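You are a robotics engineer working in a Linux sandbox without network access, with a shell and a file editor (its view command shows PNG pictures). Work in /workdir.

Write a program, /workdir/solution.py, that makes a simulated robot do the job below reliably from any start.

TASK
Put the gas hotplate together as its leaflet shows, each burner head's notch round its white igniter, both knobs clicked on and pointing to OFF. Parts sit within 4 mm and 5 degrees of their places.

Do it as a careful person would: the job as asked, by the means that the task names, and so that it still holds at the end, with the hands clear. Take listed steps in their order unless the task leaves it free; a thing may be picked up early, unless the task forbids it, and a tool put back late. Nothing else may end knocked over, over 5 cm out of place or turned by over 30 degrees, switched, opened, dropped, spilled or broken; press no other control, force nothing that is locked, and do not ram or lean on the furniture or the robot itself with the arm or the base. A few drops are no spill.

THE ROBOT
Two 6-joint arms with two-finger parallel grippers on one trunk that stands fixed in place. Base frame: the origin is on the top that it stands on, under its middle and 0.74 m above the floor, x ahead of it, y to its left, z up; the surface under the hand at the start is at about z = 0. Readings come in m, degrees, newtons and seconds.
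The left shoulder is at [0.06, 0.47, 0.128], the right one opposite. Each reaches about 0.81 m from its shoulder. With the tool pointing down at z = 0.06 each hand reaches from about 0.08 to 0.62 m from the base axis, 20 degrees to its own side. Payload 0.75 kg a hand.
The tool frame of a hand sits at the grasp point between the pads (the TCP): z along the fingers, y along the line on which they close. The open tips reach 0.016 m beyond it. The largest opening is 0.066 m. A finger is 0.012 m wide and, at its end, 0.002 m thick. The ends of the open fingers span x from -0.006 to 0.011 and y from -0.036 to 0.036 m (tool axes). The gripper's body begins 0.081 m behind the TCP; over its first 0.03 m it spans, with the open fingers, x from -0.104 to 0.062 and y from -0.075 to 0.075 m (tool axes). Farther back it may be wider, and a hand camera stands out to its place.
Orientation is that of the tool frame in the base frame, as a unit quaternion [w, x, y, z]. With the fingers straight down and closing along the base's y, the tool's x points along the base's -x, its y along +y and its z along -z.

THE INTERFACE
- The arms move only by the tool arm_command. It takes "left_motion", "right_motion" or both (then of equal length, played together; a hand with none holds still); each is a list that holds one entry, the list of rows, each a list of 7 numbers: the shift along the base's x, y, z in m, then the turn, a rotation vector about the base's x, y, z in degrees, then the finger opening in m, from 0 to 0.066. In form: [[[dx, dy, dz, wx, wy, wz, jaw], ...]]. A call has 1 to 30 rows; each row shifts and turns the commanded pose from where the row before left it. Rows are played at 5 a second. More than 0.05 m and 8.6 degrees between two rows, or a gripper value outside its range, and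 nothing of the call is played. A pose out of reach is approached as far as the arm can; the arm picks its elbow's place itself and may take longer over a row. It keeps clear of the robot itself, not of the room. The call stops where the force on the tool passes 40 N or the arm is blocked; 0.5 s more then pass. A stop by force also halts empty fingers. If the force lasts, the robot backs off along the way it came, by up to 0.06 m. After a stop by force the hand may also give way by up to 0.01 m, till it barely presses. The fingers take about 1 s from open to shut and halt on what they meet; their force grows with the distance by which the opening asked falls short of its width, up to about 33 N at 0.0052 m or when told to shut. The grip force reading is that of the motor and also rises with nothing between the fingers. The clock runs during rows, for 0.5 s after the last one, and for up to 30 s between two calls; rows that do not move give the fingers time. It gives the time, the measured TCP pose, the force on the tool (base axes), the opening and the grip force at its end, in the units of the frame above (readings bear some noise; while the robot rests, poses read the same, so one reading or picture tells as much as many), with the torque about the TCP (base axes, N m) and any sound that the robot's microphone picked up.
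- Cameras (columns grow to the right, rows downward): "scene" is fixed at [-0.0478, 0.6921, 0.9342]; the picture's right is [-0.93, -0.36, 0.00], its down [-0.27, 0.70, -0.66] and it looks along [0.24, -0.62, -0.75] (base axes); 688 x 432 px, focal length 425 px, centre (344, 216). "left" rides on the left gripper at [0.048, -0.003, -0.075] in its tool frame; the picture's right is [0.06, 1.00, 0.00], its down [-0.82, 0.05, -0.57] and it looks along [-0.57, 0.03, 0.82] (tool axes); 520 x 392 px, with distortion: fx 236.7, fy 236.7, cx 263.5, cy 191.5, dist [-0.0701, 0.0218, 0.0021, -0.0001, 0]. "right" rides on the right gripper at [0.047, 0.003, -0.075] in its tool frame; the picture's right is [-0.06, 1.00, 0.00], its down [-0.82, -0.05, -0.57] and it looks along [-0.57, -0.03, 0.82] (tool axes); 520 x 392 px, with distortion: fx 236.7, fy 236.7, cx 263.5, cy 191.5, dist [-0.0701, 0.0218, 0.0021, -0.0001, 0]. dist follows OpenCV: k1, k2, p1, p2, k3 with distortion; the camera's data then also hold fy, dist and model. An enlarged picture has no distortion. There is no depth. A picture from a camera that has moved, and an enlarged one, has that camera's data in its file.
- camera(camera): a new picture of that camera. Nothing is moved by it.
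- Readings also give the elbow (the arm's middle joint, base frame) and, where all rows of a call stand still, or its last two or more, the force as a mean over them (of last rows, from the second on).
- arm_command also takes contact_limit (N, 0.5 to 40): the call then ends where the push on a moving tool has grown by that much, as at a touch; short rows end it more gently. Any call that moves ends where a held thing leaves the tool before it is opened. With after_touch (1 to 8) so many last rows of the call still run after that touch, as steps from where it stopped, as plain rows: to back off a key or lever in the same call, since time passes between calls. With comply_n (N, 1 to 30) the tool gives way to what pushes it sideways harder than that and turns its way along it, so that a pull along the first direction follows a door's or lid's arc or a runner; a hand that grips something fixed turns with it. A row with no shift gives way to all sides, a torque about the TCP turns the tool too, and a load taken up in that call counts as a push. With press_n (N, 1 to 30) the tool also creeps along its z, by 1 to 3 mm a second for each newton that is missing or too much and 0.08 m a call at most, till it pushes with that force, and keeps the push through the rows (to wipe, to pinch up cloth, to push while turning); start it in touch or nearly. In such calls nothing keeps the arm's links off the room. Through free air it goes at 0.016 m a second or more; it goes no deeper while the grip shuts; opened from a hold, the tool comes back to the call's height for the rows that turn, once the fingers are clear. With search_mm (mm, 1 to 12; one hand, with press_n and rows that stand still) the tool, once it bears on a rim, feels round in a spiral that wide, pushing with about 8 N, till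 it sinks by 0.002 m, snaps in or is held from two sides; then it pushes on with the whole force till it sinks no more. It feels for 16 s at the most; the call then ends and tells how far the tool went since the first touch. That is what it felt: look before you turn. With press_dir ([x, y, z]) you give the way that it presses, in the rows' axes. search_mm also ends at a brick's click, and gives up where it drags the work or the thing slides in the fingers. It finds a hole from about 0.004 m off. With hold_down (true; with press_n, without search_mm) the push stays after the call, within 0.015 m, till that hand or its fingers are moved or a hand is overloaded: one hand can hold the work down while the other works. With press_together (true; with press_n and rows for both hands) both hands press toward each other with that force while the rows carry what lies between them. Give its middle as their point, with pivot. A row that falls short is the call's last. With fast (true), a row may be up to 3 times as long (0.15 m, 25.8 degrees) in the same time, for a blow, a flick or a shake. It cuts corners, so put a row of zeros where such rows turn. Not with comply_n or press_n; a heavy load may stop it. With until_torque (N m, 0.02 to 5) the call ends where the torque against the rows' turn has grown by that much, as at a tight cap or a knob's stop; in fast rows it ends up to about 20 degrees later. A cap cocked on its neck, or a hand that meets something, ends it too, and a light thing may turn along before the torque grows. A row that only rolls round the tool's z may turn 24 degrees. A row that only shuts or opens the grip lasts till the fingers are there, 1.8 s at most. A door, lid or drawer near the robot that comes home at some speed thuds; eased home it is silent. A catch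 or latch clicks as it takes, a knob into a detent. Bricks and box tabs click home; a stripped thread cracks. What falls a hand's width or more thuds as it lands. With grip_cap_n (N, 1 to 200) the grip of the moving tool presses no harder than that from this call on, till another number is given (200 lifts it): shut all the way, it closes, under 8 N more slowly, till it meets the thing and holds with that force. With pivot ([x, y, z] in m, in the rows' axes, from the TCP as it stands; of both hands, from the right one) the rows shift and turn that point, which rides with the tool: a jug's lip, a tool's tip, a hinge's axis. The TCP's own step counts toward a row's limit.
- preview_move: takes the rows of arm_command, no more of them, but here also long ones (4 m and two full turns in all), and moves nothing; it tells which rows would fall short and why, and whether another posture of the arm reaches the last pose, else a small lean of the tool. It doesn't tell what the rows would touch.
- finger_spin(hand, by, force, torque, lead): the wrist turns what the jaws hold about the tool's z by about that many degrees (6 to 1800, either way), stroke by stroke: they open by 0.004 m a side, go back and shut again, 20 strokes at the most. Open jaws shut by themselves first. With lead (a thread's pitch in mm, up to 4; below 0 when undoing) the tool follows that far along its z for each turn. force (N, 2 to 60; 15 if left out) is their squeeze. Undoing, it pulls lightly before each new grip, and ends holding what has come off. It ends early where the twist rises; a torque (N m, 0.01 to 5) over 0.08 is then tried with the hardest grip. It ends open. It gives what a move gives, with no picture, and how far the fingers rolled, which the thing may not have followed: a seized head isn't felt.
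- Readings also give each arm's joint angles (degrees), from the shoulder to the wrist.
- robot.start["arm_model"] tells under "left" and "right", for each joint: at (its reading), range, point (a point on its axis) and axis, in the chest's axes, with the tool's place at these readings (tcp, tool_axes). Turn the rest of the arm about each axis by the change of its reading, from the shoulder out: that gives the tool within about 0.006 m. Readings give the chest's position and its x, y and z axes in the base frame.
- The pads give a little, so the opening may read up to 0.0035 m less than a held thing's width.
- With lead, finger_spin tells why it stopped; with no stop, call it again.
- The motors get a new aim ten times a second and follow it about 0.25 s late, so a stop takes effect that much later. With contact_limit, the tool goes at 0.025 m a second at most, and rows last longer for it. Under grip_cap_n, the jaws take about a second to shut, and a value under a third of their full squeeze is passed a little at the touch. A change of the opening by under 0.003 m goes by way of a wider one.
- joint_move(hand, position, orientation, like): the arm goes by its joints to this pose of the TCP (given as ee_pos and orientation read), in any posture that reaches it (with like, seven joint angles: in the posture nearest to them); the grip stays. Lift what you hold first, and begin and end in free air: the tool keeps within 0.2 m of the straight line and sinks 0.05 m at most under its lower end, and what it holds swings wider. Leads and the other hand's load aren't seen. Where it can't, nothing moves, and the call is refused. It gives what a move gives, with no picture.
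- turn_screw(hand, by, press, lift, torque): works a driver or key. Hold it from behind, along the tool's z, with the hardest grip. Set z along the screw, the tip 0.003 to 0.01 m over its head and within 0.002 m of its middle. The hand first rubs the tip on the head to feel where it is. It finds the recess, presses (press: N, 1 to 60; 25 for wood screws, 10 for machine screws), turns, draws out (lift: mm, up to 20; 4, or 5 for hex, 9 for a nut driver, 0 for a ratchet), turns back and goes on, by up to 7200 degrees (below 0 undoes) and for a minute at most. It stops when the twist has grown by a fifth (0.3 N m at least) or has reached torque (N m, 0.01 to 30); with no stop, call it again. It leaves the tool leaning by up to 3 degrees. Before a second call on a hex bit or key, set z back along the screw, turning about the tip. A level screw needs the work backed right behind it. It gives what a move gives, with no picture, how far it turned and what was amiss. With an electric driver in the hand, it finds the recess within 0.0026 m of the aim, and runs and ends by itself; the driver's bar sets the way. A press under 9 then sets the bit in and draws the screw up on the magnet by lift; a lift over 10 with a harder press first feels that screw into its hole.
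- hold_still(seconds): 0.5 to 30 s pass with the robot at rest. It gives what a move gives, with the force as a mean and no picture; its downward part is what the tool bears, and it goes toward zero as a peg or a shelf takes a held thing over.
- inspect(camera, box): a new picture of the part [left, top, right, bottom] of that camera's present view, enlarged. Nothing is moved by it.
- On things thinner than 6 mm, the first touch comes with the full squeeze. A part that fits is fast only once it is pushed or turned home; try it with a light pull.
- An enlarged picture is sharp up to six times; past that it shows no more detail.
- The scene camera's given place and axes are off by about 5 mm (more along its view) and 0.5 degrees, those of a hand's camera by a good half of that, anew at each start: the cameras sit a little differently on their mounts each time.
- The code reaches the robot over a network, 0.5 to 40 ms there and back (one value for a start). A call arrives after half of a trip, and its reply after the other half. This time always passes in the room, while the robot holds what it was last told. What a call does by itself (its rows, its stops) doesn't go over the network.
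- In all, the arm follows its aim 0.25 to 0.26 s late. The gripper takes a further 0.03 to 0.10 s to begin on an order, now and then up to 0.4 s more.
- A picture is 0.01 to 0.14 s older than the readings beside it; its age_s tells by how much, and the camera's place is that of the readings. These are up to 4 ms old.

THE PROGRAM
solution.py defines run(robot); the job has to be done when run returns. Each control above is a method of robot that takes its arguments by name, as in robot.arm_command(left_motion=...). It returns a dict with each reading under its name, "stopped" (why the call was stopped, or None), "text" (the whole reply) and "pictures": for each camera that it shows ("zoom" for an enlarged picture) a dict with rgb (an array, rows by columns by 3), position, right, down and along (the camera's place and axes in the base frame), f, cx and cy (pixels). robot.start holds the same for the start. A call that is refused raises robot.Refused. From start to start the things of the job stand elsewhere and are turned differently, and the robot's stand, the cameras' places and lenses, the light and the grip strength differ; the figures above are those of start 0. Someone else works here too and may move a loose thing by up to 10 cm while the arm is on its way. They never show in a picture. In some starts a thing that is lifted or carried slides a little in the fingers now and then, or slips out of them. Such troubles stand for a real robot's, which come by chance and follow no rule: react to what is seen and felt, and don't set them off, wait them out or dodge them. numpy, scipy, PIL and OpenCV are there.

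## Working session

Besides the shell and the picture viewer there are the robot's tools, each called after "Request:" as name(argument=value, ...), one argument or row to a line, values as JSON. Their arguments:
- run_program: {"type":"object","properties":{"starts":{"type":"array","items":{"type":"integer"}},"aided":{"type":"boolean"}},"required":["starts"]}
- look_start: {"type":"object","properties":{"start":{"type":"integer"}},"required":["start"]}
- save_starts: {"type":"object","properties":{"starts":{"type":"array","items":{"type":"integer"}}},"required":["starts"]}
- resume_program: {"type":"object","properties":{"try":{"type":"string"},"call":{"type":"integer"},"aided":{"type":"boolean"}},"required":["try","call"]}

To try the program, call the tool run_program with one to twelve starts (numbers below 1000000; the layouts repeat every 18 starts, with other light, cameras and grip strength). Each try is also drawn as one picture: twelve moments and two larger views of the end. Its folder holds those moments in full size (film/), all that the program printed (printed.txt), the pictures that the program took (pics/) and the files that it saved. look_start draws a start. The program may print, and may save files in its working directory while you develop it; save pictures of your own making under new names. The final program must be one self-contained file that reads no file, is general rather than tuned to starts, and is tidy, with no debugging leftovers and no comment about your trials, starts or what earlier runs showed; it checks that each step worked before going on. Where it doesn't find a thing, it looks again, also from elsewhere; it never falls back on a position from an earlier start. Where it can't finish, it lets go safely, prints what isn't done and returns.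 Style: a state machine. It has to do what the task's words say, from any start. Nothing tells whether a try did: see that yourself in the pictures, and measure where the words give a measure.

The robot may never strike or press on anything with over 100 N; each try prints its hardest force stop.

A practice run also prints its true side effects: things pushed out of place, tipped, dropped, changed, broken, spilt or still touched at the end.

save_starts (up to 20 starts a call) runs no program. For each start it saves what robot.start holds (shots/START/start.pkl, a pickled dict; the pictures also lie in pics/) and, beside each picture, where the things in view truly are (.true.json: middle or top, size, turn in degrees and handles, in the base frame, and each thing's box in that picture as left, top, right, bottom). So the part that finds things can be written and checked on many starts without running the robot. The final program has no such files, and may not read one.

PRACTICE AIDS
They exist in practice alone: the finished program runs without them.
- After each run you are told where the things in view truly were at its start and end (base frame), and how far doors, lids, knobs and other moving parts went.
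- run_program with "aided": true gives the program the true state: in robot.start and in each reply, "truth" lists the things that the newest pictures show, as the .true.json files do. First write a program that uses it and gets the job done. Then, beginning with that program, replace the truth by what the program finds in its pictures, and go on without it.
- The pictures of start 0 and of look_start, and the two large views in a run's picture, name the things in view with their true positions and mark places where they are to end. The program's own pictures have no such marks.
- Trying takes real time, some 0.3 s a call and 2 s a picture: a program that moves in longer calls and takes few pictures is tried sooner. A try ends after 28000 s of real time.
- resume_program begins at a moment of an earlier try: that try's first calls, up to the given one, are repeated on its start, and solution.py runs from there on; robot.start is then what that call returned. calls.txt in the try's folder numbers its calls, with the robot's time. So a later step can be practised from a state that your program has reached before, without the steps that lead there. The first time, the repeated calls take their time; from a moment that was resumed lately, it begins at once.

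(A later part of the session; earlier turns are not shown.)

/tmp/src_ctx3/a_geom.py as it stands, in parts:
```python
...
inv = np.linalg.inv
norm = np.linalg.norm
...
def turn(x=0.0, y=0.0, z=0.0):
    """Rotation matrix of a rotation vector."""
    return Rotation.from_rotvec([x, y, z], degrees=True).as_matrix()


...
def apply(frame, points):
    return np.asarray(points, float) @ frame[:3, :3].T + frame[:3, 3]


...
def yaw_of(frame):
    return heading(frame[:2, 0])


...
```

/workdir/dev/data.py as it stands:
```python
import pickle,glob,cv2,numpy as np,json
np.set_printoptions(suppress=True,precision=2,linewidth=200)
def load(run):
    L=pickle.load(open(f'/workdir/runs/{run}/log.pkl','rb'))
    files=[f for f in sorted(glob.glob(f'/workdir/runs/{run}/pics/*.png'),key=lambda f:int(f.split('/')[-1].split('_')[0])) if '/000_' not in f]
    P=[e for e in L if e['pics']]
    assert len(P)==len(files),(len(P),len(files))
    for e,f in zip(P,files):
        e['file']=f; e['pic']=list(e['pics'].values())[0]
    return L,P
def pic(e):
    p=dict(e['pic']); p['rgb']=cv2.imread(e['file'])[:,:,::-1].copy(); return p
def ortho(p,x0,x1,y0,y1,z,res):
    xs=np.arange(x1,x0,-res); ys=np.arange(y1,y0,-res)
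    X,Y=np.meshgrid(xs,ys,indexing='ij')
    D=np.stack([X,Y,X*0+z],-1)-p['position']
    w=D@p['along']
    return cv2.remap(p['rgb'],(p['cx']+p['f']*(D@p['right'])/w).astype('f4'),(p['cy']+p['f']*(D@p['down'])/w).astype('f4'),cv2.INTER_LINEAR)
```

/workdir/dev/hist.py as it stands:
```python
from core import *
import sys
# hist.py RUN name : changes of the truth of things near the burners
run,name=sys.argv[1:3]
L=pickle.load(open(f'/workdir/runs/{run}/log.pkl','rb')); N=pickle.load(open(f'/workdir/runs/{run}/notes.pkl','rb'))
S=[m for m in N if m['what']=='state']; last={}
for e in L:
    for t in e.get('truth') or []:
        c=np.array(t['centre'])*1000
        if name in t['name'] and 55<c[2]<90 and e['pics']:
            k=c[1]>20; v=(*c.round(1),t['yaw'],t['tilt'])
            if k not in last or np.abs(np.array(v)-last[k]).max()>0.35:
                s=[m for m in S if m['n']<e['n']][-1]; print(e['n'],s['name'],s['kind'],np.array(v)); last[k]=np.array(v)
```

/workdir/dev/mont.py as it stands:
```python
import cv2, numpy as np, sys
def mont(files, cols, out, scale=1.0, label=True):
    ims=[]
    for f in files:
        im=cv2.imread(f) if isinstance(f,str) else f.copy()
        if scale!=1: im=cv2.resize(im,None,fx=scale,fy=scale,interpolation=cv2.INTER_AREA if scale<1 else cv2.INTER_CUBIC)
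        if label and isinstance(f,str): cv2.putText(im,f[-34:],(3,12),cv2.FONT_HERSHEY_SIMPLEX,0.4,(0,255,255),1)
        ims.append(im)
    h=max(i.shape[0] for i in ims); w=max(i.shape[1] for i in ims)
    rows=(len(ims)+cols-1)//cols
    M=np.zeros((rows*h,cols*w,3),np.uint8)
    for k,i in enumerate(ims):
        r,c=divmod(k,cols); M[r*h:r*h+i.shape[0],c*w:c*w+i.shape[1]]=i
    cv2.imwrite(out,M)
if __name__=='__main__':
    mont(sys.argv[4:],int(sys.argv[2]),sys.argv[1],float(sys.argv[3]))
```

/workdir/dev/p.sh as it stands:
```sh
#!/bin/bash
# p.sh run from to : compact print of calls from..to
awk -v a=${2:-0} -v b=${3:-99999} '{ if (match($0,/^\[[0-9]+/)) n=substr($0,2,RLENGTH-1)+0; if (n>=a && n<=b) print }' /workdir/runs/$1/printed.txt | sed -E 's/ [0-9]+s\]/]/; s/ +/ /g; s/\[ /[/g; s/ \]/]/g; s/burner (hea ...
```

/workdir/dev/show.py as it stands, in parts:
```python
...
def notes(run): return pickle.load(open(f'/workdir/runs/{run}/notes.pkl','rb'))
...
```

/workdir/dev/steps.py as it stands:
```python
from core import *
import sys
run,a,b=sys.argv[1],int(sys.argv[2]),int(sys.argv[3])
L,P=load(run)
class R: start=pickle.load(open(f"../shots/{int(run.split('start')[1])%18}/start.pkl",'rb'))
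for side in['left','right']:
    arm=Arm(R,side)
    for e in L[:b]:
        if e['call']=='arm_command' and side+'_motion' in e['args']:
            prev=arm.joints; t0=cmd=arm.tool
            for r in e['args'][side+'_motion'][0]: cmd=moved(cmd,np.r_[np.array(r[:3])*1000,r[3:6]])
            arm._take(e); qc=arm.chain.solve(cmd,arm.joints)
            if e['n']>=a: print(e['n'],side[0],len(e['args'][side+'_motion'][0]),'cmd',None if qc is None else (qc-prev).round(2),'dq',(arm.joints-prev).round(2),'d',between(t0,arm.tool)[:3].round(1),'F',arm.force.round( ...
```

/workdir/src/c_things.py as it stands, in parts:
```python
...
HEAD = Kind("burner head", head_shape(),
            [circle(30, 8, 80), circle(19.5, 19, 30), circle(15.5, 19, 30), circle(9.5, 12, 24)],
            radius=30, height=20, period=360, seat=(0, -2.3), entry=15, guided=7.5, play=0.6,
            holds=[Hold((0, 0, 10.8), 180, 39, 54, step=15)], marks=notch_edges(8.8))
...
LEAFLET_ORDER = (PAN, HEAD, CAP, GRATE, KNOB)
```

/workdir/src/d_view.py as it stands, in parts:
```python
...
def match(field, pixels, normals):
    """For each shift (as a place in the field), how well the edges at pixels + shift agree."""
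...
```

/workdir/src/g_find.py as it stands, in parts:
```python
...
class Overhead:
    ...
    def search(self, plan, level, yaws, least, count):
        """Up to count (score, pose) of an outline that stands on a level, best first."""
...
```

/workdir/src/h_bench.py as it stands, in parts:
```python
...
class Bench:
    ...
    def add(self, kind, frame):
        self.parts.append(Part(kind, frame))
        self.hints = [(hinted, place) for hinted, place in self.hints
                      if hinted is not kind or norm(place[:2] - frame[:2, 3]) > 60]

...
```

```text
start 128: the program ran to its end; ended at 2316 s after 1654 calls; force stops 0; side effects: none; picture: runs/022_start128/film.png
truly, at the start (base frame, m): drip pan middle [0.342, 0.437, 0.01], turned -6.0 degrees; burner head middle [0.43, 0.286, 0.01], turned -104.0 degrees; burner cap middle [0.331, 0.241, 0.008], turned 166.0 degrees; small grate middle [0.613, -0.37, 0.021], turned -62.0 degrees; drip pan middle [0.135, 0.175, 0.01], turned -97.0 degrees; burner head middle [0.188, 0.493, 0.01], turned -5.0 degrees; burner cap middle [0.209, -0.384, 0.008], turned 162.0 degrees; small grate middle [0.335, -0.314, 0.021], turned -88.0 degrees; red knob middle [0.429, -0.536, 0.014], turned -87.0 degrees; red knob middle [0.194, -0.24, 0.014], turned 130.0 degrees; gas hotplate middle [0.348, -0.015, 0.039], turned -90.0 degrees; hotplate leaflet middle [0.586, 0.006, 0.133], turned -90.0 degrees
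truly, at the end (base frame, m): drip pan middle [0.371, -0.102, 0.063], turned -78.0 degrees; burner head middle [0.37, 0.074, 0.072], turned -90.0 degrees; burner cap middle [0.371, 0.074, 0.084], turned -163.0 degrees; small grate middle [0.369, 0.074, 0.078], turned -180.0 degrees; drip pan middle [0.371, 0.073, 0.063], turned -86.0 degrees; burner head middle [0.37, -0.103, 0.072], turned -89.0 degrees; burner cap middle [0.371, -0.102, 0.084], turned 178.0 degrees; small grate middle [0.369, -0.104, 0.078], turned 180.0 degrees; red knob middle [0.262, -0.103, 0.08], turned -90.0 degrees; red knob middle [0.262, 0.073, 0.08], turned -90.0 degrees; coffee filter ring middle [0.355, -0.845, 0.013], turned -90.0 degrees; linen tray middle [0.375, 0.87, 0.023], turned 0.0 degrees; coffee basket middle [0.405, -0.965, 0.023], turned -90.0 degrees
                                                                                                                                                                                                                                                                                                                                                                                                                                                                                                                                                                                                                                                                                                                                                                                                                                                                                                                                                                                                                                                                                                                                                                                                                                                                                                                                                                                                                                                                                                                                                                                                  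                                                                                                                                                                                                                                                                                                                                                                                                                                                                                                                                                                                                                                                                                                                                                                                                                                                                                                                                                                                                .

start 129: the program ran to its end; ended at 1936 s after 1445 calls; force stops 0; side effects: none; picture: runs/022_start129/film.png
truly, at the start (base frame, m): drip pan middle [0.388, 0.223, 0.01], turned 125.0 degrees; burner head middle [0.411, 0.388, 0.01], turned -156.0 degrees; burner cap middle [0.309, 0.396, 0.008], turned -76.0 degrees; small grate middle [0.443, -0.369, 0.021], turned -67.0 degrees; drip pan middle [0.113, 0.158, 0.01], turned -72.0 degrees; burner head middle [0.572, 0.253, 0.01], turned 88.0 degrees; burner cap middle [0.611, -0.448, 0.008], turned -171.0 degrees; small grate middle [0.08, -0.31, 0.021], turned -84.0 degrees; red knob middle [0.283, -0.489, 0.014], turned 102.0 degrees; red knob middle [0.437, -0.548, 0.014], turned -55.0 degrees; gas hotplate middle [0.348, -0.065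, 0.039], turned -90.0 degrees; hotplate leaflet middle [0.642, -0.032, 0.133], turned -92.0 degrees
truly, at the end (base frame, m): drip pan middle [0.369, 0.023, 0.063], turned 165.0 degrees; burner head middle [0.37, 0.024, 0.072], turned -90.0 degrees; burner cap middle [0.37, 0.025, 0.084], turned 88.0 degrees; small grate middle [0.37, 0.022, 0.078], turned -90.0 degrees; drip pan middle [0.369, -0.155, 0.063], turned 12.0 degrees; burner head middle [0.371, -0.153, 0.072], turned -90.0 degrees; burner cap middle [0.372, -0.153, 0.084], turned -126.0 degrees; small grate middle [0.369, -0.154, 0.078], turned -90.0 degrees; red knob middle [0.262, 0.023, 0.08], turned -90.0 degrees; red knob middle [0.262, -0.153, 0.08], turned -90.0 degrees; linen tray middle [0.375, 0.82, 0.023], turned 0.0 degrees; coffee filter ring middle [0.355, -0.895, 0.013], turned -90.0 degrees
                                                                                                                                                                                                                                                                                                                                                                                                                                                                                                                                                                                                                                                                                                                                                                                                                                                                                                                                                                                                                                                                                                                                                                                                                                                                                                                                                                                                                                                                                                                                                                    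                                                                                                                                                                                                                                                                                                                                                                                                                                                                                                                                                                                                                                                                                                                                                                                                                                                                                                                                                                                                                              .
```

```bash
cd /workdir; cat > dev/drops.sh <<'EOF'
#!/bin/bash
# drops.sh NNN : what became of each drop
for d in /workdir/runs/$1_start*; do echo -n "$(basename $d):"; awk '/^\[[0-9]+/{n=substr($1,2)} /^[A-Z_]+: |^Not done|^The /{ if ($0 ~ /INJECTED|left the tool/) {printf " |%s drop", n; w=1} else printf " {%s}", substr($0,1,42)} / ADD /{ if (w) {s=$0; sub(/.* ADD /,"",s); sub(/\| truth.*/,"",s); gsub(/burner |drip |\.[0-9]*/,"",s); gsub(/ +/," ",s); printf " %s", s; w=0}}' $d/printed.txt; echo; done
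EOF
chmod +x dev/drops.sh; dev/drops.sh 022 | cut -c1-600; cd dev; python3 hist.py 022_start126 knob | tail -3;  python3 hist.py 022_start127 head | tail -3
```

```text
022_start120: |353 drop head [488 279 -2] tilt 1  {APPROACH: the burner head is not where it } |489 drop head [250 122 63] tilt 0  |596 drop head [272 -61 62] tilt 0  |996 drop grate [ 241 -335 0] tilt 0  |1147 drop grate [217 53 33] tilt 32  |1403 drop knob [ 132 -199 -0] tilt 0 
022_start121: |196 drop pan [567 302 -1 ] tilt 0  |379 drop head [421 335 -2] tilt 1  |420 drop head [417 196 -1] tilt 0  {APPROACH: the burner head is not where it } |901 drop grate [ 450 -341 -0] tilt 0  |1067 drop grate [ 241 -353 -0] tilt 1  |1329 drop knob [191 -48 -0] tilt 0  |1378 drop knob [190 -54 -0] tilt 0 
022_start122: |120 drop pan [245 364 -0] tilt 0  |156 drop pan [310 278 3] tilt 6  |284 drop pan [397 337 -2] tilt 0  |324 drop pan [371 27 63] tilt 0  |367 drop pan [352 -4 64] tilt 1  |662 drop head [227 16 62 ] tilt 0  {WITHDRAW: the burner head does not go in} |932 drop head [ 158 -185 -1] tilt 0  |1223 drop cap [127 177 2] tilt 0  |1605 drop grate [299 114 62] tilt 0 
022_start123: |116 drop pan [370 121 64] tilt 0  |309 drop pan [311 -28 63] tilt 0  |463 drop head [475 186 -1 ] tilt 0  |681 drop head [292 -56 62] tilt 0  |841 drop cap [ 443 -268 1 ] tilt 1  |1142 drop grate [ 330 -121 71] tilt 7  |1194 drop grate [ 313 -106 72] tilt 7 
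022_start124: {APPROACH: the drip pan is not where it was} |271 drop pan [176 62 -0] tilt 0  {ALIGN: the drip pan does not sit right in } |335 drop pan [ 269 -206 58] tilt 27  |387 drop pan [ 353 -115 69] tilt 8  |530 drop head [328 354 -2] tilt 0  |720 drop head [270 -42 62] tilt 0  |886 drop cap [338 510 0] tilt 1  |1008 drop cap [ 518 -346 2] tilt 2  |1209 drop grate [ 218 -117 32] tilt 31  |1386 drop grate [176 -74 31] tilt 22  |1448 drop grate [341 8 72] tilt 7 
022_start125: |438 drop head [146 -8 -1] tilt 1  |560 drop cap [287 523 -10] tilt 1  |1045 drop knob [ 222 -392 -0] tilt 1  |1089 drop knob [ 222 -333 -1] tilt 0  |1133 drop knob [ 165 -221 -1] tilt 0 
022_start126: |299 drop head [411 141 68] tilt 10  |519 drop head [345 -84 72] tilt 1  |682 drop cap [ 473 -348 5] tilt 40  {GRASP: the burner cap does not sit right i} |946 drop cap [232 411 1] tilt 1  |1209 drop grate [142 28 -1] tilt 0  |1464 drop {Not done: the left knob.}
022_start127: |121 drop pan [381 243 -0] tilt 0  |239 drop pan [ 94 230 -0] tilt 0  |280 drop pan [ 96 228 -0] tilt 0  |460 drop head [585 352 -2] tilt 0  |591 drop head [219 325 -2] tilt 1  |639 drop head [218 322 -1] tilt 0  {APPROACH: the burner head is not where it } |747 drop head [133 -10 -2] tilt 1  |789 drop {Not done: the right burner head.} {Not done: the left burner cap.} {Not done: the right burner cap.} {Not done: the left grate.} {Not done: the right grate.} {Not done: the left knob.} {Not done: the right knob.}
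022_start128: |207 drop pan [354 399 0] tilt 0  |247 drop pan [157 -80 -1 ] tilt 0  |297 drop pan [260 -77 65] tilt 2  |449 drop head [405 158 62] tilt 0  |617 drop head [122 170 -1] tilt 0  |950 drop grate [ 374 -158 55] tilt 17  |1191 drop grate [281 54 64] tilt 19  |1359 drop knob [ 352 -418 -1] tilt 0 
022_start129: |348 drop head [368 20 68] tilt 40  |588 drop head [318 -94 67] tilt 10  |1131 drop knob [ 237 -232 63] tilt 0  |1303 drop knob [250 -22 61] tilt 0 
1420 verify knob [ 262. -103.   80.  -90.    0.]
553 verify burner head [370.  74.  72. -91.   0.]
```

```bash
cd /workdir/dev; cat > last.py <<'EOF'
import pickle,sys,numpy as np
run,name,a=sys.argv[1],sys.argv[2],int(sys.argv[3]); b=int(sys.argv[4]) if len(sys.argv)>4 else 99999
L=pickle.load(open(f'/workdir/runs/{run}/log.pkl','rb')); seen=set()
for e in L[a:b]:
    if e['pics']:
        for t in e.get('truth') or []:
            k=(*np.round(np.array(t['centre'])*1000).astype(int).tolist(),t['yaw'],t['tilt'])
            if name in t['name'] and k not in seen: seen.add(k); print(e['n'],k)
EOF
python3 last.py 022_start126 knob 1440 | tail -4; python3 last.py 022_start127 head 780 | tail -4; W=170 ./p.sh 022_start127 789 812 | head -20;  python3 show.py 022_start127 797-799 022_start126 1473-1475
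```

```text
1464 (212, -445, 40, -50.0, 0)
1464 (262, -103, 80, -90.0, 0)
1476 (297, -279, 13, -59.0, 133)
789 (370, 74, 72, -91.0, 0)
789 (133, -10, 37, 75.0, 1)
801 (149, -26, 10, 15.0, 180)
[789] load head True sup 0.96 0.96 1 at [134.1 -9.3 25.5] d [0.1 -0.1 -0.1 -0.3 -0.3 -0.1] | T [1. 0.6 -1.5] yaw -0.3 tilt 1
[789] grip vs plan [-0.3 0.1 -0.9 0.2 -0.1 0.2] gap 37.6
[789] CARRY
CARRY: INJECTED DROP
[791] RECOVER
[799] rise 0.0/-0 0.9/-2 3.7/-2 6.7/-3 10.9/-2 16.7/-3 24.7/-3 stray 0.92
[799] SURVEY
[803] askew head near [262. -45. 111.] 49 best 0.78 cpu 19
[806] meas head sup 0.47 302 at [148.8 -25.8 8.4] yaw -74.8 tilt 0.0 d [0.1 0.4 8.4 -0. 0. -74.8] | T [-0.2 0.2 8.4] yaw -179.8 tilt 180
[810] askew head near [262. -45. 111.] 492 best 0.57 cpu 53Traceback (most recent call last):
  File "/workdir/dev/show.py", line 29, in <module>
    mont(ims,min(len(ims),3 if len(ims)<7 else 4),'/workdir/pics/m1.png')
    ~~~~^^^^^^^^^^^^^^^^^^^^^^^^^^^^^^^^^^^^^^^^^^^^^^^^^^^^^^^^^^^^^^^^^
  File "/workdir/dev/mont.py", line 9, in mont
    h=max(i.shape[0] for i in ims); w=max(i.shape[1] for i in ims)
ValueError: max() iterable argument is empty
```

View /workdir/pics/m1.png

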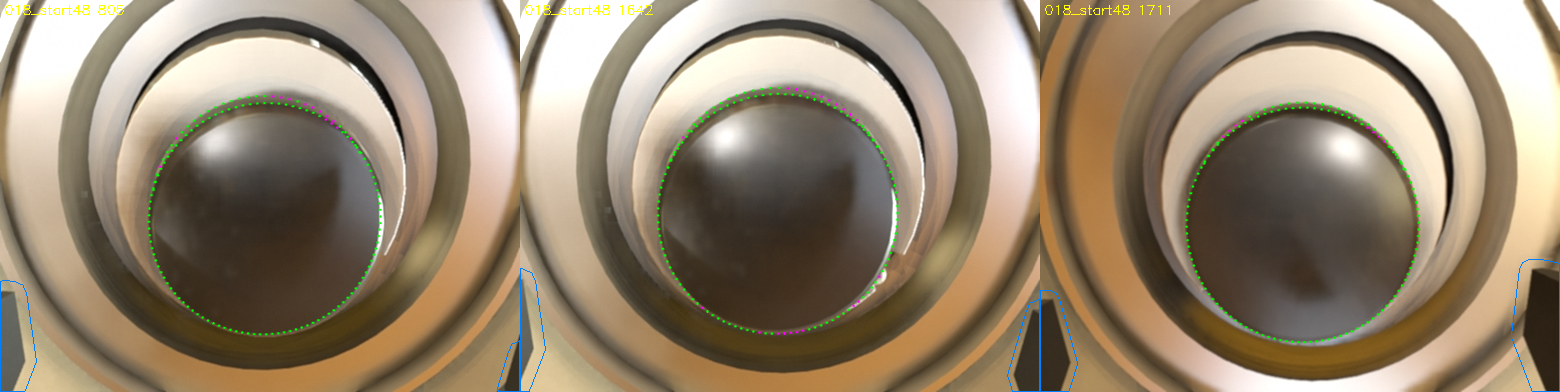

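```bash
cd /workdir/dev; cat > margins.py <<'EOF'
"""final true offsets per kind over aided runs; head twist measured in VERIFY vs truth"""
import pickle,sys,glob,re,numpy as np
R={}; tw=[]; lat=[]
for d in sorted(sum((glob.glob(f'/workdir/runs/{n}_*') for n in sys.argv[1:]),[])):
    L=pickle.load(open(d+'/log.pkl','rb'))
    P=next(np.array(t['centre'])*1000 for e in L for t in e.get('truth') or [] if 'gas' in t['name'])
    P=np.array([round((P[0]+21.5)/10)*10,round(P[1]/5)*5]); last={}
    for e in L[-45:]:
        for t in (e.get('truth') or []) if e['pics'] else []:
            c=np.array(t['centre'])*1000; s=np.sign(c[1]-P[1]); off=c[:2]-P-(-108*('knob' in t['name']),88*s)
            if np.hypot(*off)<15: last[t['name'],s]=(np.hypot(*off),abs((t['yaw']+135)%90-45) if 'pan' not in t['name'] and 'cap' not in t['name'] else 0,t['tilt'])
    for (k,s),v in last.items(): R.setdefault(k,[]).append(v)
    T=open(d+'/printed.txt').read().split('\n')
    for a,b in zip(T,T[1:]):
        if 'meas burner head' in a and re.search(r'seated -?1',b):
            m=re.findall(r'yaw (-?[\d.]+)',a); own=float(re.findall(r'(-?[\d.]+) *\] seated',b)[0]); tw.append((own,float(m[0])-float(m[1])))
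    F=[(np.hypot(*e[s+'_force'][:2]),abs(e[s+'_force'][2])) for e in L for s in('left','right') if s+'_force' in e]
    lat.append(np.max(F,0).round().astype(int).tolist())
for k,v in R.items(): v=np.array(v); print(k,len(v),'xy',np.percentile(v[:,0],[50,90,100]).round(1),'yaw',np.bincount(v[:,1].astype(int)),'tilt',v[:,2].max())
tw=np.array(tw); e=tw[:,0]-tw[:,1]; print('head twist err',e.mean().round(2),e.std().round(2),np.abs(e).max().round(1),'measured mean',tw[:,0].mean().round(2),tw[:,0].std().round(2))
print(lat)
EOF
python3 margins.py 017 018 020 021 022
```

```text
drip pan 88 xy [1.4 2.2 4.5] yaw [88] tilt 0.0
burner head 87 xy [1.  1.  3.2] yaw [35 38 12  1  1] tilt 0.0
burner cap 86 xy [1.4 2.1 3.2] yaw [86] tilt 0.0
small grate 86 xy [1.  1.4 4.5] yaw [82  4] tilt 0.0
red knob 85 xy [0.  0.  3.6] yaw [83  2] tilt 0.0
head twist err -0.03 0.47 1.5 measured mean -0.15 0.93
[[20, 15], [13, 14], [11, 16], [13, 14], [12, 15], [12, 16], [11, 15], [11, 14], [12, 15], [11, 13], [12, 20], [14, 16], [13, 14], [14, 15], [14, 14], [13, 15], [9, 14], [13, 15], [11, 14], [13, 16], [11, 16], [11, 16], [13, 16], [11, 15], [10, 15], [16, 15], [10, 17], [11, 16], [13, 15], [15, 14], [14, 15], [14, 17], [12, 14], [10, 18], [11, 13], [12, 13], [16, 14], [11, 14], [12, 13], [14, 15], [12, 14], [11, 14], [11, 16], [13, 17]]
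```

```bash
cd /workdir/dev; sed -i 's/^    for (k,s),v in last.items(): R.setdefault(k,\[\]).append(v)/    for (k,s),v in last.items():\n        R.setdefault(k,[]).append(v)\n        if v[0]>3 or v[1]>2: print(d[14:],k,s,np.round(v,1))/' margins.py; python3 margins.py 017 018 020 021 022 | grep start
```

```text
017_start24 burner head 1.0 [3.2 1.  0. ]
017_start24 burner cap 1.0 [3.2 0.  0. ]
017_start24 drip pan 1.0 [4.5 0.  0. ]
017_start24 small grate 1.0 [4.5 0.  0. ]
017_start24 red knob 1.0 [3.6 0.  0. ]
017_start28 burner head -1.0 [1. 4. 0.]
021_start110 burner head 1.0 [1. 3. 0.]
```

```bash
cd /workdir/dev; python3 last.py 017_start24 gas 0; python3 - <<'EOF'
import pickle,numpy as np
L=pickle.load(open('/workdir/runs/017_start24/log.pkl','rb'))
print([(e['n'],e[s+'_force']) for e in L for s in('left','right') if s+'_force' in e and np.hypot(*e[s+'_force'][:2])>14])
EOF
W=200 ./p.sh 017_start28 | grep -E "meas head" | tail -9; W=200 ./p.sh 017_start28 | grep -B1 "seated" | grep -A1 "meas head"; python3 last.py 017_start28 "burner head" 380 | tail -5
```

```text
8 (349, -15, 39, -90.0, 0)
896 (348, -15, 39, -90.0, 0)
972 (346, -17, 39, -89.0, 0)
[(829, [7.0, 13.3, -1.7]), (832, [5.4, 13.0, -1.8]), (952, [12.2, 11.1, 6.9]), (953, [10.6, 9.7, 4.4]), (969, [11.4, 13.9, -10.7]), (970, [10.9, 16.7, -12.8])]
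[466] meas head sup 0.94 324 at [137.6 -11.6 -1.4] yaw -120.5 tilt 0.4 d [0.1 -0. 0.2 0.1 -0.4 0.1] | T [1.5 -3.6 -1.4] yaw -0.5 tilt 0
[471] meas head sup 0.94 321 at [137.8 -11.5 -1.4] yaw -120.5 tilt 0.3 d [0.2 0. -0. 0. -0.3 0.] | T [1.8 -3.5 -1.4] yaw -0.5 tilt 0
[598] meas head sup 0.84 325 at [371.5 -107.8 61.8] yaw 0.2 tilt 0.5 d [0.1 -0.3 0.1 0.4 -0.3 0.6] | T [1.5 -4.8 -0.2] yaw -0.8 tilt 0
[1137] meas head sup 1.0 55 at [372.7 68.3 61.4] yaw -0.4 tilt 0.8 d [0.4 -0.7 -0.2 0.5 0.4 0.1] | T [2.7 -4.8 -0.6] yaw -0.4 tilt 0
[1144] meas head sup 1.0 52 at [372.8 68.7 60.7] yaw -0.5 tilt 0.3 d [0.4 -0.3 -0.9 -0.6 0.5 -0.1] | T [2.8 -4.2 -1.3] yaw -0.5 tilt 0
[1152] meas head sup 0.8 89 at [372.6 68.1 61.5] yaw 0.4 tilt 1.1 d [0.2 -1. -0.2 0. -0.7 0.9] | T [2.4 -4.9 -0.5] yaw 0.4 tilt 0
[1160] meas head sup 0.98 55 at [372.2 -107.5 61.1] yaw 0.2 tilt 0.6 d [0.7 0.2 -0.6 -0.9 0.1 0.1] | T [1.2 -4.4 -0.9] yaw -3.8 tilt 0
[1167] meas head sup 0.96 54 at [372. -107.6 61.7] yaw 2.9 tilt 0.3 d [0.5 0.2 -0.1 -0.1 0.2 2.8] | T [1. -4.6 -0.3] yaw -1.1 tilt 0
[1175] meas head sup 0.83 84 at [371.8 -107.4 60.7] yaw 3.7 tilt 1.8 d [0.3 0.4 -1. -2.2 0.4 3.6] | T [0.8 -4.1 -1.3] yaw -0.3 tilt 0
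[381] meas head sup 0.9 326 at [372.4 69.1 61.6] yaw -0.5 tilt 0.4 d [-0.4 0.5 -0.1 0.2 -0.4 -0.] | T [2.3 -4. -0.4] yaw -0.5 tilt 0
[381] off target [-0.4 0.5 -0.1 0.2 -0.4 -0.] seated 1
--
[456] meas head sup 0.95 286 at [137.7 -11.8 -0.9] yaw -120.5 tilt 0.1 d [-0.3 -1.8 -0.9 0.1 -0. -0.] | T [1.7 -3.8 -0.9] yaw -0.5 tilt 0
[456] off target [-0.3 -1.8 -0.9 0.1 -0. -0.] seated 0
--
[598] meas head sup 0.84 325 at [371.5 -107.8 61.8] yaw 0.2 tilt 0.5 d [0.1 -0.3 0.1 0.4 -0.3 0.6] | T [1.5 -4.8 -0.2] yaw -0.8 tilt 0
[598] off target [0.1 -0.3 0.1 0.4 -0.3 0.6] seated -1
558 (374, -106, 101, -91.0, 1)
561 (372, -103, 102, -90.0, 1)
566 (373, -104, 94, -90.0, 0)
597 (370, -103, 72, -89.0, 0)
819 (371, -103, 72, -86.0, 0)
```

```bash
cd /workdir/dev; cat > retries.py <<'EOF'
import sys,glob,re
for d in sorted(sum((glob.glob(f'/workdir/runs/{n}_*') for n in sys.argv[1:]),[])):
    T=open(d+'/printed.txt').read().split('\n'); cur=None; out=[]
    for l in T:
        m=re.match(r'\[(\d+) \d+s\] ([A-Z_]+)( .*)?',l)
        if m:
            st=m[2]
            if st in('APPROACH','FINISH'):
                if cur and (len(cur[2])>1 or cur[2] and len(cur[2][0])>3): print(d[14:],cur[0],cur[1],' || '.join(' '.join(a) for a in cur[2]))
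                cur=[m[1],(m[3] or '').replace(' burner','').split()[:1],[]]
            if st=='INSERT': cur[2].append([])
        elif cur and st=='INSERT':
            if ' lower ' in l: cur[2][-1].append('%.0f'%(float(l.split(' stray')[0].split()[-1].split('/')[0])-4))
            if ' miss ' in l: cur[2][-1].append('(%.1f,%.1f)'%tuple(map(float,re.findall(r'-?[\d.]+',l.split('miss')[1])[:2])))
EOF
python3 retries.py 017 018 020 021 022
```

```text
017_start24 780 ['grate'] -0 -0 -0 0 0 (0.1,0.5) || -0 -1 -1 -1 -0 (-0.3,0.6) || 7 7 7 7 4 (-1.4,0.4)
017_start28 457 ['head'] 11 10 10 10 11 11 (0.1,0.2) || 0 (1.7,-1.1)
018_start48 474 ['head'] 10 10 10 11 11 0 (0.5,0.6)
020_start39 349 ['head'] 15 15 10 0 (-0.7,-0.3)
020_start57 535 ['cap'] 6 6 6 5 6 -0 (-1.4,0.4)
020_start62 375 ['head'] 11 10 10 11 12 10 (1.6,0.2) || -0 (1.8,0.1)
021_start104 401 ['head'] 10 10 11 11 11 (0.8,-0.1) || 10 10 11 11 11 (-0.1,0.4) || 8 0 (-0.4,1.3)
021_start104 918 ['grate'] 8 8 8 8 7 7 (1.2,1.4) || 1 (0.8,0.8)
021_start108 451 ['head'] 10 10 10 0 (1.0,0.6)
021_start108 566 ['cap'] 5 5 4 4 -1 (0.8,0.8)
021_start110 457 ['head'] 11 10 10 10 10 0 (0.9,0.7)
021_start112 448 ['head'] 10 10 10 10 10 (-0.2,-0.0) || 0 (1.6,-1.6)
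021_start112 909 ['knob'] 10 8 8 9 10 9 (0.9,-0.2) || 9
022_start122 681 ['head'] 10 10 11 11 11 (0.5,-0.1) || 10 10 11 12 (1.9,-0.2) || 11 11 11 12 12 11 (-0.8,0.2)
022_start122 972 ['head'] 10 10 10 11 11 10 (0.3,0.3) || 10 10 11 11 11 11 (0.2,0.2) || 0 (0.3,1.2)
022_start129 605 ['head'] 14 14 14 -0 (0.1,-2.4)
022_start129 960 ['grate'] 6 6 6 9 8 (-1.1,-0.8) || -0 (-1.9,0.7)
```

```bash
cd /workdir/dev; cat > bias.py <<'EOF'
"""error of (part - seat) at the last ALIGN view against the truth, in the tool's heading frame"""
from core import *
import sys,glob
R={}
for d in sorted(sum((glob.glob(f'/workdir/runs/{n}_*') for n in sys.argv[1:]),[])):
    if '017_start24' in d: continue
    L=pickle.load(open(d+'/log.pkl','rb')); N=pickle.load(open(d+'/notes.pkl','rb'))
    P=next(np.array(t['centre'])*1000 for e in L for t in e.get('truth') or [] if 'gas' in t['name'])
    P=np.array([round((P[0]+21.5)/10)*10,round(P[1]/5)*5,64]); st=None; m=b=None
    for n in N:
        if n['what']=='state':
            if n['name']=='insert' and m:
                k={k.name:k for k in LEAFLET_ORDER}[m['kind']]; e=L[m['view']-1]
                own=apply(inv(b['out'])@m['out'],(0,0,k.height/2))
                T=[np.array(t['centre'])*1000-P for t in e['truth'] if k.name in t['name']]
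                if T:
                    err=min((own-t for t in T),key=norm); yaw=yaw_of(e['tool'])
                    if norm(err)<8: R.setdefault((k.name,e['side']),[]).append((*(turn(z=-yaw)@err),*err[:2]))
                    if k is HEAD and e['side']=='right' and d[-3:] in('104','122'): print(d[14:],m['view'],err.round(1),own.round(1))
            st=n['name']
        if n['what']=='measure' and (m is None or m['view']!=n['view'] or n['support']>m['support']+.05): m=n
        if n['what']=='bearings': b=n
for k,v in sorted(R.items()): v=np.array(v); print(k,len(v),'mean',v.mean(0).round(2),'sd',v.std(0).round(2))
EOF
python3 bias.py 017 018 020 021 022
```

```text
021_start104 452 [-0.6 -0.6 -0.7] [  0.4 -86.6  28.3]
021_start104 516 [-0.4 -0.1 -0.1] [ -0.4 -87.1  27.9]
021_start104 586 [-0.3 -1.  -0.2] [  0.7 -86.   27.8]
022_start122 730 [-0.1  0.4 -0.4] [ -0.1 -85.6  28.6]
022_start122 798 [ 0.5 -0.2 -0.4] [ -0.5 -85.2  28.6]
022_start122 866 [ 0.  -0.7 -0.4] [ -1.  -86.7  28.6]
022_start122 1016 [-0.3  0.3 -0.2] [  0.7 -85.7  28.8]
022_start122 1088 [ 0.2  0.1 -0.8] [  0.2 -85.9  29.2]
022_start122 1157 [-0.5 -0.3 -0.8] [  0.5 -86.3  28.2]
('burner cap', 'left') 62 mean [ 0.26  0.26 -0.45 -0.35 -0.07] sd [0.48 0.39 0.59 0.44 0.45]
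('burner cap', 'right') 46 mean [ 0.76 -0.24  0.21 -0.66 -0.42] sd [0.27 0.35 0.32 0.28 0.38]
('burner head', 'left') 47 mean [-0.1  -0.23 -0.18 -0.07 -0.24] sd [0.38 0.36 0.34 0.43 0.31]
('burner head', 'right') 56 mean [-0.26 -0.04 -0.25 -0.25  0.01] sd [0.32 0.36 0.34 0.34 0.35]
('drip pan', 'left') 56 mean [-0.08  0.11  0.14  0.12 -0.22] sd [0.3  0.44 0.29 0.35 0.35]
('drip pan', 'right') 33 mean [ 0.   -0.02  0.42 -0.02  0.02] sd [0.32 0.25 0.35 0.28 0.29]
('grate', 'left') 41 mean [-0.07 -0.01 -0.36 -0.08 -0.11] sd [0.3  0.43 0.37 0.39 0.33]
('grate', 'right') 54 mean [-0.11  0.16 -0.28  0.06 -0.06] sd [0.44 0.48 0.5  0.41 0.53]
('knob', 'left') 36 mean [-0.22 -0.04 -0.88 -0.08 -0.31] sd [0.31 0.46 0.33 0.37 0.34]
('knob', 'right') 48 mean [-0.24  0.05 -0.88 -0.05 -0.06] sd [0.37 0.32 0.33 0.43 0.31]
```

```bash
cd /workdir/dev; W=150 ./p.sh 022_start122 1140 1185 | grep -E "bearings|miss|lower"; python3 steps.py 022_start122 1150 1180 | sed -E 's/ +/ /g' | cut -c1-150; cat > backlash.py <<'EOF'
from core import *
import sys,glob
# change of the seen-vs-read pose between consecutive ALIGN views, per run and arm
for d in sorted(sum((glob.glob(f'/workdir/runs/{n}_*') for n in sys.argv[1:]),[])):
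    T=open(d+'/printed.txt').read().split('\n'); D=[]; k=0
    for l in T:
        if '] ALIGN' in l: k=1
        elif '] INSERT' in l or 'RECOVER' in l: k=0
        elif k and 'bearings' in l:
            k+=1
            if k>3: D.append(norm(np.array(l.split('[')[-1].strip(' ]').split(),float)[:2]))
    print(d[-3:],np.round(np.percentile(D,[50,100]),2),end='; ')
EOF
python3 backlash.py 021 022
```

```text
[1141] lower 15.0/2 14.7/4 14.6/7 stray 0.37
[1141] miss [0.21 0.22 -10.44 -0.85 0.48 -0.24] gap 37.6
[1147] bearings True sup 0.9 667 [-0.18 -0.1 0.02 -0. 0.02 0.]
[1151] bearings True sup 0.89 687 [-0.25 0.28 0.07 0.02 0.01 0.]
[1157] bearings True sup 0.89 696 [0.28 -0.14 -0. -0.01 -0.01 -0.01]
[1162] miss [-0.26 0.08 -18.46 -0.79 0.49 0.03] gap 37.6
[1176] lower 22.5/-0 18.6/2 17.8/1 16.1/2 13.9/6 11.7/6 10.3/3 8.2/2 6.9/2 5.6/2 4.3/9 stray 1.72
[1176] miss [0.29 1.2 -0.26 -0.79 0.51 -0.27] gap 37.6
[1185] bearings True sup 0.86 779 [-0.26 0.25 0.16 0. -0.05 0.05]
1152 r 4 cmd [ 0.03 2.37 0.61 -0.28 0.86 0.21] dq [ 0.01 -0. 0.84 -0.45 -0.08 -0.01] d [-0.5 -3.6 -4.4] F [ 0.2 -0.5 -0.1] 37.6
1153 r 3 cmd [ 0.1 0.22 0.77 0.12 -2.05 0.15] dq [ 0.13 0.54 0.14 0.02 -0.91 0.13] d [ 0.2 2.7 -5.3] F [0.5 0.4 1.1] 37.6
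1154 r 3 cmd [ 0. 0.1 0.34 0.03 -0.59 0.06] dq [-0.03 0.02 0.49 0.04 -0.85 -0.04] d [ 0.5 0.6 -2.6] F [0.7 1. 1.5] 37.6
1155 r 3 cmd [ 0.02 0.03 0.09 -0.01 -0.08 0.08] dq [ 0.06 -0.02 0.32 -0.12 -0.32 0.09] d [-0.3 -0.2 -1.5] F [0.7 1. 1.1] 37.6
1158 r 3 cmd [-0.37 0. 0. 0.32 0.81 -0.53] dq [-0.13 0.02 0.19 0.42 0.3 -0.12] d [-1.2 -1.5 -1.2] F [-0.6 -0.8 0.1] 37.6
1159 r 3 cmd [-0.01 -0.01 0.01 0.03 -0.86 -0.15] dq [-0.01 0.02 0.02 0. -0.04 -0.01] d [ 0.1 -0. -0.3] F [-0.7 -1.6 0.6] 37.6
1160 r 3 cmd [ 0. -0.01 0.01 0.03 -0.44 -0.14] dq [-0.04 0.08 -0.02 0.06 -0.51 -0.05] d [ 1.1 1.5 -0.5] F [-1.8 -1.9 -0.2] 37.6
1161 r 3 cmd [ 0.07 -0.02 0.01 -0.01 -0.02 -0.11] dq [-0.01 0.03 -0.05 0.01 0.02 -0.52] d [ 0.1 0.1 -0. ] F [-1.6 -2.7 -0.2] 37.6
1162 r 3 cmd [ 0.03 -0.02 0.01 0.04 0.03 0.5 ] dq [ 0.01 0.02 -0.02 -0.01 -0. 0.37] d [-0. 0.1 -0.1] F [-2. -3. -0.3] 37.6
1163 r 4 cmd [ 0.04 0.2 0.78 0. -0.3 -0.02] dq [ 0.03 0.06 0.66 -0.04 -0.37 0.04] d [-1. -1.4 -3.9] F [0.8 0.8 1.7] 37.6
1164 r 3 cmd [ 0. 0.12 0.22 0.03 -0.66 -0.1 ] dq [-0.01 0.05 0.08 0.04 -0.48 0.03] d [ 0.6 1.1 -0.8] F [0. 0.2 1.3] 37.6
1165 r 3 cmd [ 0.01 0.09 0.22 0. -0.37 -0.09] dq [-0.02 0.13 0.12 -0. -0.25 0.08] d [ 0.3 0.1 -1.7] F [ 0. -0.6 2.1] 37.6
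1166 r 3 cmd [ 0.04 0.09 0.21 -0. -0.32 -0.13] dq [ 0.07 0.03 0.38 -0.14 -0.31 0.1 ] d [-0.5 -0.5 -2.2] F [-0.2 -0.8 6.4] 37.6
1167 r 3 cmd [ 0. 0.08 0.21 0. -0.3 -0. ] dq [-0.14 -0.03 0.49 0.27 -0.54 -0.72] d [ 0.1 -0.5 -2.2] F [ 0. -1.1 5.7] 37.6
1168 r 3 cmd [-0. 0.09 0.21 0. -0.29 -0.02] dq [-0.01 0.08 0.14 0. -0.22 -0.01] d [ 0.1 0. -1.4] F [-0.6 -2.3 2.6] 37.6
1169 r 3 cmd [-0. 0.09 0.2 0. -0.29 -0.02] dq [ 0.01 0.14 0.18 -0. -0.32 0.01] d [ 0. 0.2 -2.1] F [-1.1 -2.1 2.5] 37.6
1170 r 3 cmd [-0. 0.09 0.2 0. -0.29 -0.02] dq [ 0.05 0.03 0.21 -0.12 -0.25 0.08] d [-0.1 -0.1 -1.3] F [-1.3 -2. 2.4] 37.6
1171 r 3 cmd [-0. 0.09 0.2 0. -0.29 -0.01] dq [-0.04 0.08 0.12 0. -0.2 -0.04] d [ 0.3 -0.1 -1.3] F [-0.7 -2.2 2.4] 37.6
1172 r 3 cmd [-0. 0.09 0.2 0. -0.29 -0.01] dq [ 0.05 0.04 0.18 -0. -0.23 0.05] d [-0.4 0.1 -1.3] F [-0.9 -2.6 8.7] 37.6
1173 r 3 cmd [-0. -0.06 -0.13 -0. 0.19 0. ] dq [0. 0. 0. 0. 0. 0.] d [0. 0. 0.] F [-1.5 -3.5 9.3] 37.6
1174 r 3 cmd [-0. -0.06 -0.13 -0. 0.19 0. ] dq [ 0. -0. -0. -0. 0. 0.] d [-0. -0. 0.] F [ 0.2 -0.3 9.6] 37.6
1175 r 3 cmd [-0. -0.06 -0.13 -0. 0.19 0. ] dq [0. 0. 0. 0. 0. 0.] d [0. 0. 0.] F [ 0.2 -1.1 6.2] 37.6
1176 r 3 cmd [-0. -0.06 -0.13 -0. 0.19 0. ] dq [-0. 0. 0. 0. -0. -0.] d [ 0. 0. -0.] F [-2.4 -5. 0.6] 37.6
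1177 r 4 cmd [-0. -0. 0. 0. -0. 0.] dq [ 0.01 -0.05 0.06 0.01 -0.11 0. ] d [-0. 0.2 0.2] F [-1.6 -3.6 1. ] 42.4
1178 r 4 cmd [ 0. -0. 0. -0. -0. 0.] dq [ 0. 0.05 -0.06 -0. 0.01 0. ] d [ 0.1 0.2 -0.1] F [ 0.2 -0.5 2.1] 53.5
1179 r 4 cmd [-0. -1.48 -0.92 -0. 0.59 0.02] dq [-0.03 -0.02 -0.77 0.01 0.67 0.12] d [0.9 1. 4.1] F [-1.1 -1.4 -2.5] 53.4
1180 r 4 cmd [ 0.05 -1.03 -0.13 -0.04 0.73 -0.08] dq [ 0.1 -0.32 -0.15 -0. 0.47 -0.05] d [-1.1 -0.2 3.5] F [ 0.3 0.5 -3.1] 53.4
100 [0.18 0.51]; 101 [0.19 0.35]; 102 [0.2  0.38]; 104 [0.23 0.62]; 105 [0.14 0.33]; 106 [0.22 0.41]; 107 [0.2  0.37]; 108 [0.29 0.43]; 110 [0.21 0.36]; 112 [0.19 0.29]; 113 [0.19 0.42]; 114 [0.16 0.36]; 120 [0.21 0.41]; 121 [0.18 0.4 ]; 122 [0.24 0.44]; 123 [0.17 0.33]; 124 [0.17 0.21]; 125 [0.23 0.5 ]; 126 [0.18 0.41]; 127 [0.3  0.39]; 128 [0.15 0.28]; 129 [0.14 0.37]; 
```

```bash
cd /workdir/dev; cat > leads.py <<'EOF'
import pickle,sys,glob,numpy as np
FR=np.array([0.12,1.0,0.35,0.1,0.2,0.12]); rows=[[] for _ in range(6)]
for d in sorted(sum((glob.glob(f'/workdir/runs/{n}_*') for n in sys.argv[1:]),[])):
    N=[n for n in pickle.load(open(d+'/notes.pkl','rb')) if n['what']=='move']
    for side in('left','right'):
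        M=[n for n in N if n['side']==side]; way=np.zeros(6); idle=np.zeros(6)
        for a,b in zip(M,M[1:]):
            w=b['want']-a['joints']; q=b['joints']-a['joints']; s=np.sign(w)
            for j in range(6):
                if b['n']==a['n']+1 and .08<abs(w[j])<.8 and abs(b['force'][2]-a['force'][2])<4 and abs(b['force'][2])<4:
                    lead=max(FR[j]-a['lag'][j]*s[j],0)*min(1,abs(w[j])/.15)
                    rows[j].append((s[j]!=way[j],idle[j]>0,lead/FR[j],abs(w[j]),lead,(q[j]-w[j])*s[j]))
            big=np.abs(w)>.08; way=np.where(big,s,way); idle=np.where(big,0,idle+1)
for j in range(6):
    r=np.array(rows[j]); out=[]
    for name,m in(('rev',r[:,0]==1),('resume',(r[:,0]==0)&(r[:,1]==1)),('on',(r[:,0]==0)&(r[:,1]==0))):
        for lo,hi in((-1,.4),(.4,1.1),(1.1,3)):
            k=r[m&(r[:,2]>lo)&(r[:,2]<=hi)]
            if len(k)>40: out.append(f'{name} n{len(k)} w{k[:,3].mean():.2f} L{k[:,4].mean():.2f} e{k[:,5].mean():+.2f}/{k[:,5].std():.2f}')
    print('j%d'%(j+1),' | '.join(out))
EOF
python3 leads.py 021 022
```

```text
j1 rev n442 w0.13 L0.01 e-0.05/0.11 | rev n159 w0.11 L0.08 e-0.05/0.10 | rev n352 w0.18 L0.21 e+0.02/0.15 | resume n237 w0.12 L0.01 e-0.02/0.12 | resume n52 w0.12 L0.08 e-0.04/0.09 | resume n48 w0.17 L0.19 e-0.02/0.14 | on n1087 w0.14 L0.00 e+0.01/0.13
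j2 rev n165 w0.24 L0.17 e-0.09/0.21 | rev n99 w0.23 L0.63 e-0.09/0.21 | rev n278 w0.22 L1.81 e+0.09/0.37 | resume n432 w0.17 L0.10 e-0.03/0.12 | on n7644 w0.26 L0.00 e-0.01/0.14 | on n86 w0.30 L0.60 e-0.12/0.18
j3 rev n141 w0.29 L0.02 e-0.06/0.23 | rev n63 w0.20 L0.26 e+0.05/0.23 | rev n225 w0.26 L0.60 e+0.18/0.30 | resume n240 w0.22 L0.05 e-0.07/0.16 | resume n110 w0.23 L0.24 e+0.01/0.20 | on n8244 w0.26 L0.00 e+0.01/0.19
j4 rev n896 w0.16 L0.00 e-0.01/0.15 | rev n172 w0.12 L0.08 e-0.03/0.13 | rev n1103 w0.18 L0.17 e+0.05/0.18 | resume n573 w0.14 L0.00 e+0.01/0.18 | resume n42 w0.17 L0.07 e-0.02/0.14 | resume n48 w0.20 L0.16 e+0.07/0.20 | on n1747 w0.15 L0.00 e+0.08/0.20 | on n51 w0.15 L0.07 e-0.02/0.14 | on n47 w0.18 L0.15 e+0.04/0.20
j5 rev n93 w0.33 L0.01 e-0.11/0.23 | rev n60 w0.18 L0.16 e-0.01/0.23 | rev n657 w0.27 L0.37 e-0.01/0.24 | resume n197 w0.26 L0.01 e-0.04/0.21 | resume n90 w0.29 L0.15 e+0.00/0.20 | resume n97 w0.29 L0.32 e+0.03/0.25 | on n7995 w0.36 L0.00 e+0.01/0.23
j6 rev n1003 w0.17 L0.01 e-0.05/0.20 | rev n216 w0.11 L0.09 e-0.06/0.15 | rev n1455 w0.22 L0.22 e+0.05/0.23 | resume n564 w0.15 L0.00 e+0.01/0.22 | resume n69 w0.13 L0.08 e-0.03/0.14 | on n2601 w0.18 L0.00 e+0.08/0.25 | on n57 w0.19 L0.19 e+0.04/0.19
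```

```bash
cd /workdir/dev; W=220 ./p.sh 021_start112 955 1075 | grep -E "lower|miss|^\[[0-9]+\] [A-Z]{4}|rise|^[A-Z]|grip vs" | sed -E 's/(lower [^ ]+) .*(( [^ ]+){7} stray)/\1 ..\2/' | head -34; python3 - <<'EOF'
import glob,re,numpy as np
Z=[]
for f in glob.glob('/workdir/runs/02[012]_*/printed.txt'):
    T=open(f).read().split('\n')
    for i,l in enumerate(T):
        if '] CLICK' in l and 'miss' in T[i-1]: Z.append((round(-float(re.findall(r'-?[\d.]+',T[i-1].split('miss')[1])[2])),any('snap' in x for x in T[i-4:i])))
import collections; print(sorted(collections.Counter(Z).items()))
EOF
```

```text
[962] miss [-0.16 0.11 -12.09 0.13 0.07 -0.13] gap 10.3
[962] INSERT
[966] lower 16.1/1 14.6/2 13.7/7 stray 0.91
[974] lower 13.0/2 12.6/5 12.5/8 stray 0.98
[981] lower 12.2/7 12.1/9 stray 0.11
[989] lower 12.7/5 13.0/8 stray 0.41
[999] lower 14.1/2 14.2/1 14.2/4 14.0/5 13.6/10 stray 1.73
[1008] lower 13.0/2 13.0/4 12.9/6 12.6/8 stray 0.67
[1008] miss [0.88 -0.21 -8.19 0.13 -0.38 -0.11] gap 10.3
[1008] WITHDRAW
[1012] rise 0.0/4 2.6/-3 6.8/-3 13.4/-3 20.1/-3 stray 5.18
[1012] ALIGN
[1014] grip vs plan [-1.1 -0.5 -0.3 0.2 -1.5 -0.2] gap 10.3
[1019] grip vs plan [-1.1 -0.5 -0.3 0.2 -1.4 -0.2] gap 10.3
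[1024] grip vs plan [-1.1 -0.4 -0.3 0.1 -1.3 -0.1] gap 10.3
[1028] miss [-0.06 -0.05 -13. 0.49 -0.39 0.13] gap 10.3
[1028] INSERT
[1032] lower 17.0/1 14.9/2 13.5/7 12.7/8 stray 0.87
[1039] REPLY {'heard': 'snap'}
[1043] lower 11.6/3 10.0/4 8.4/4 6.3/3 4.1/5 3.6/15 stray 0.7
[1043] miss [2.09 -0.85 0.4 0.63 -0.27 -0.13] gap 10.3
[1043] CLICK
[1050] lower 5.6/6 5.6/8 5.6/8 5.6/13 stray 0.0
[1050] miss [2.06 -0.98 0.36 0.4 -0.26 -0.24] gap 10.3
[1050] RELEASE
[1056] rise 0.0/4 4.5/-3 8.1/-4 15.6/-4 29.5/-3 stray 1.47
[1056] VERIFY
[1059] CHOOSE
[1060] APPROACH knob right burner 1 from [322. -461. -2.] to [265. 25. 66.] cost 3.46 lean 0 yaws -85 -180
[1073] GRASP
[((-1, True), 7), ((0, True), 43), ((1, True), 2), ((6, False), 1)]
```

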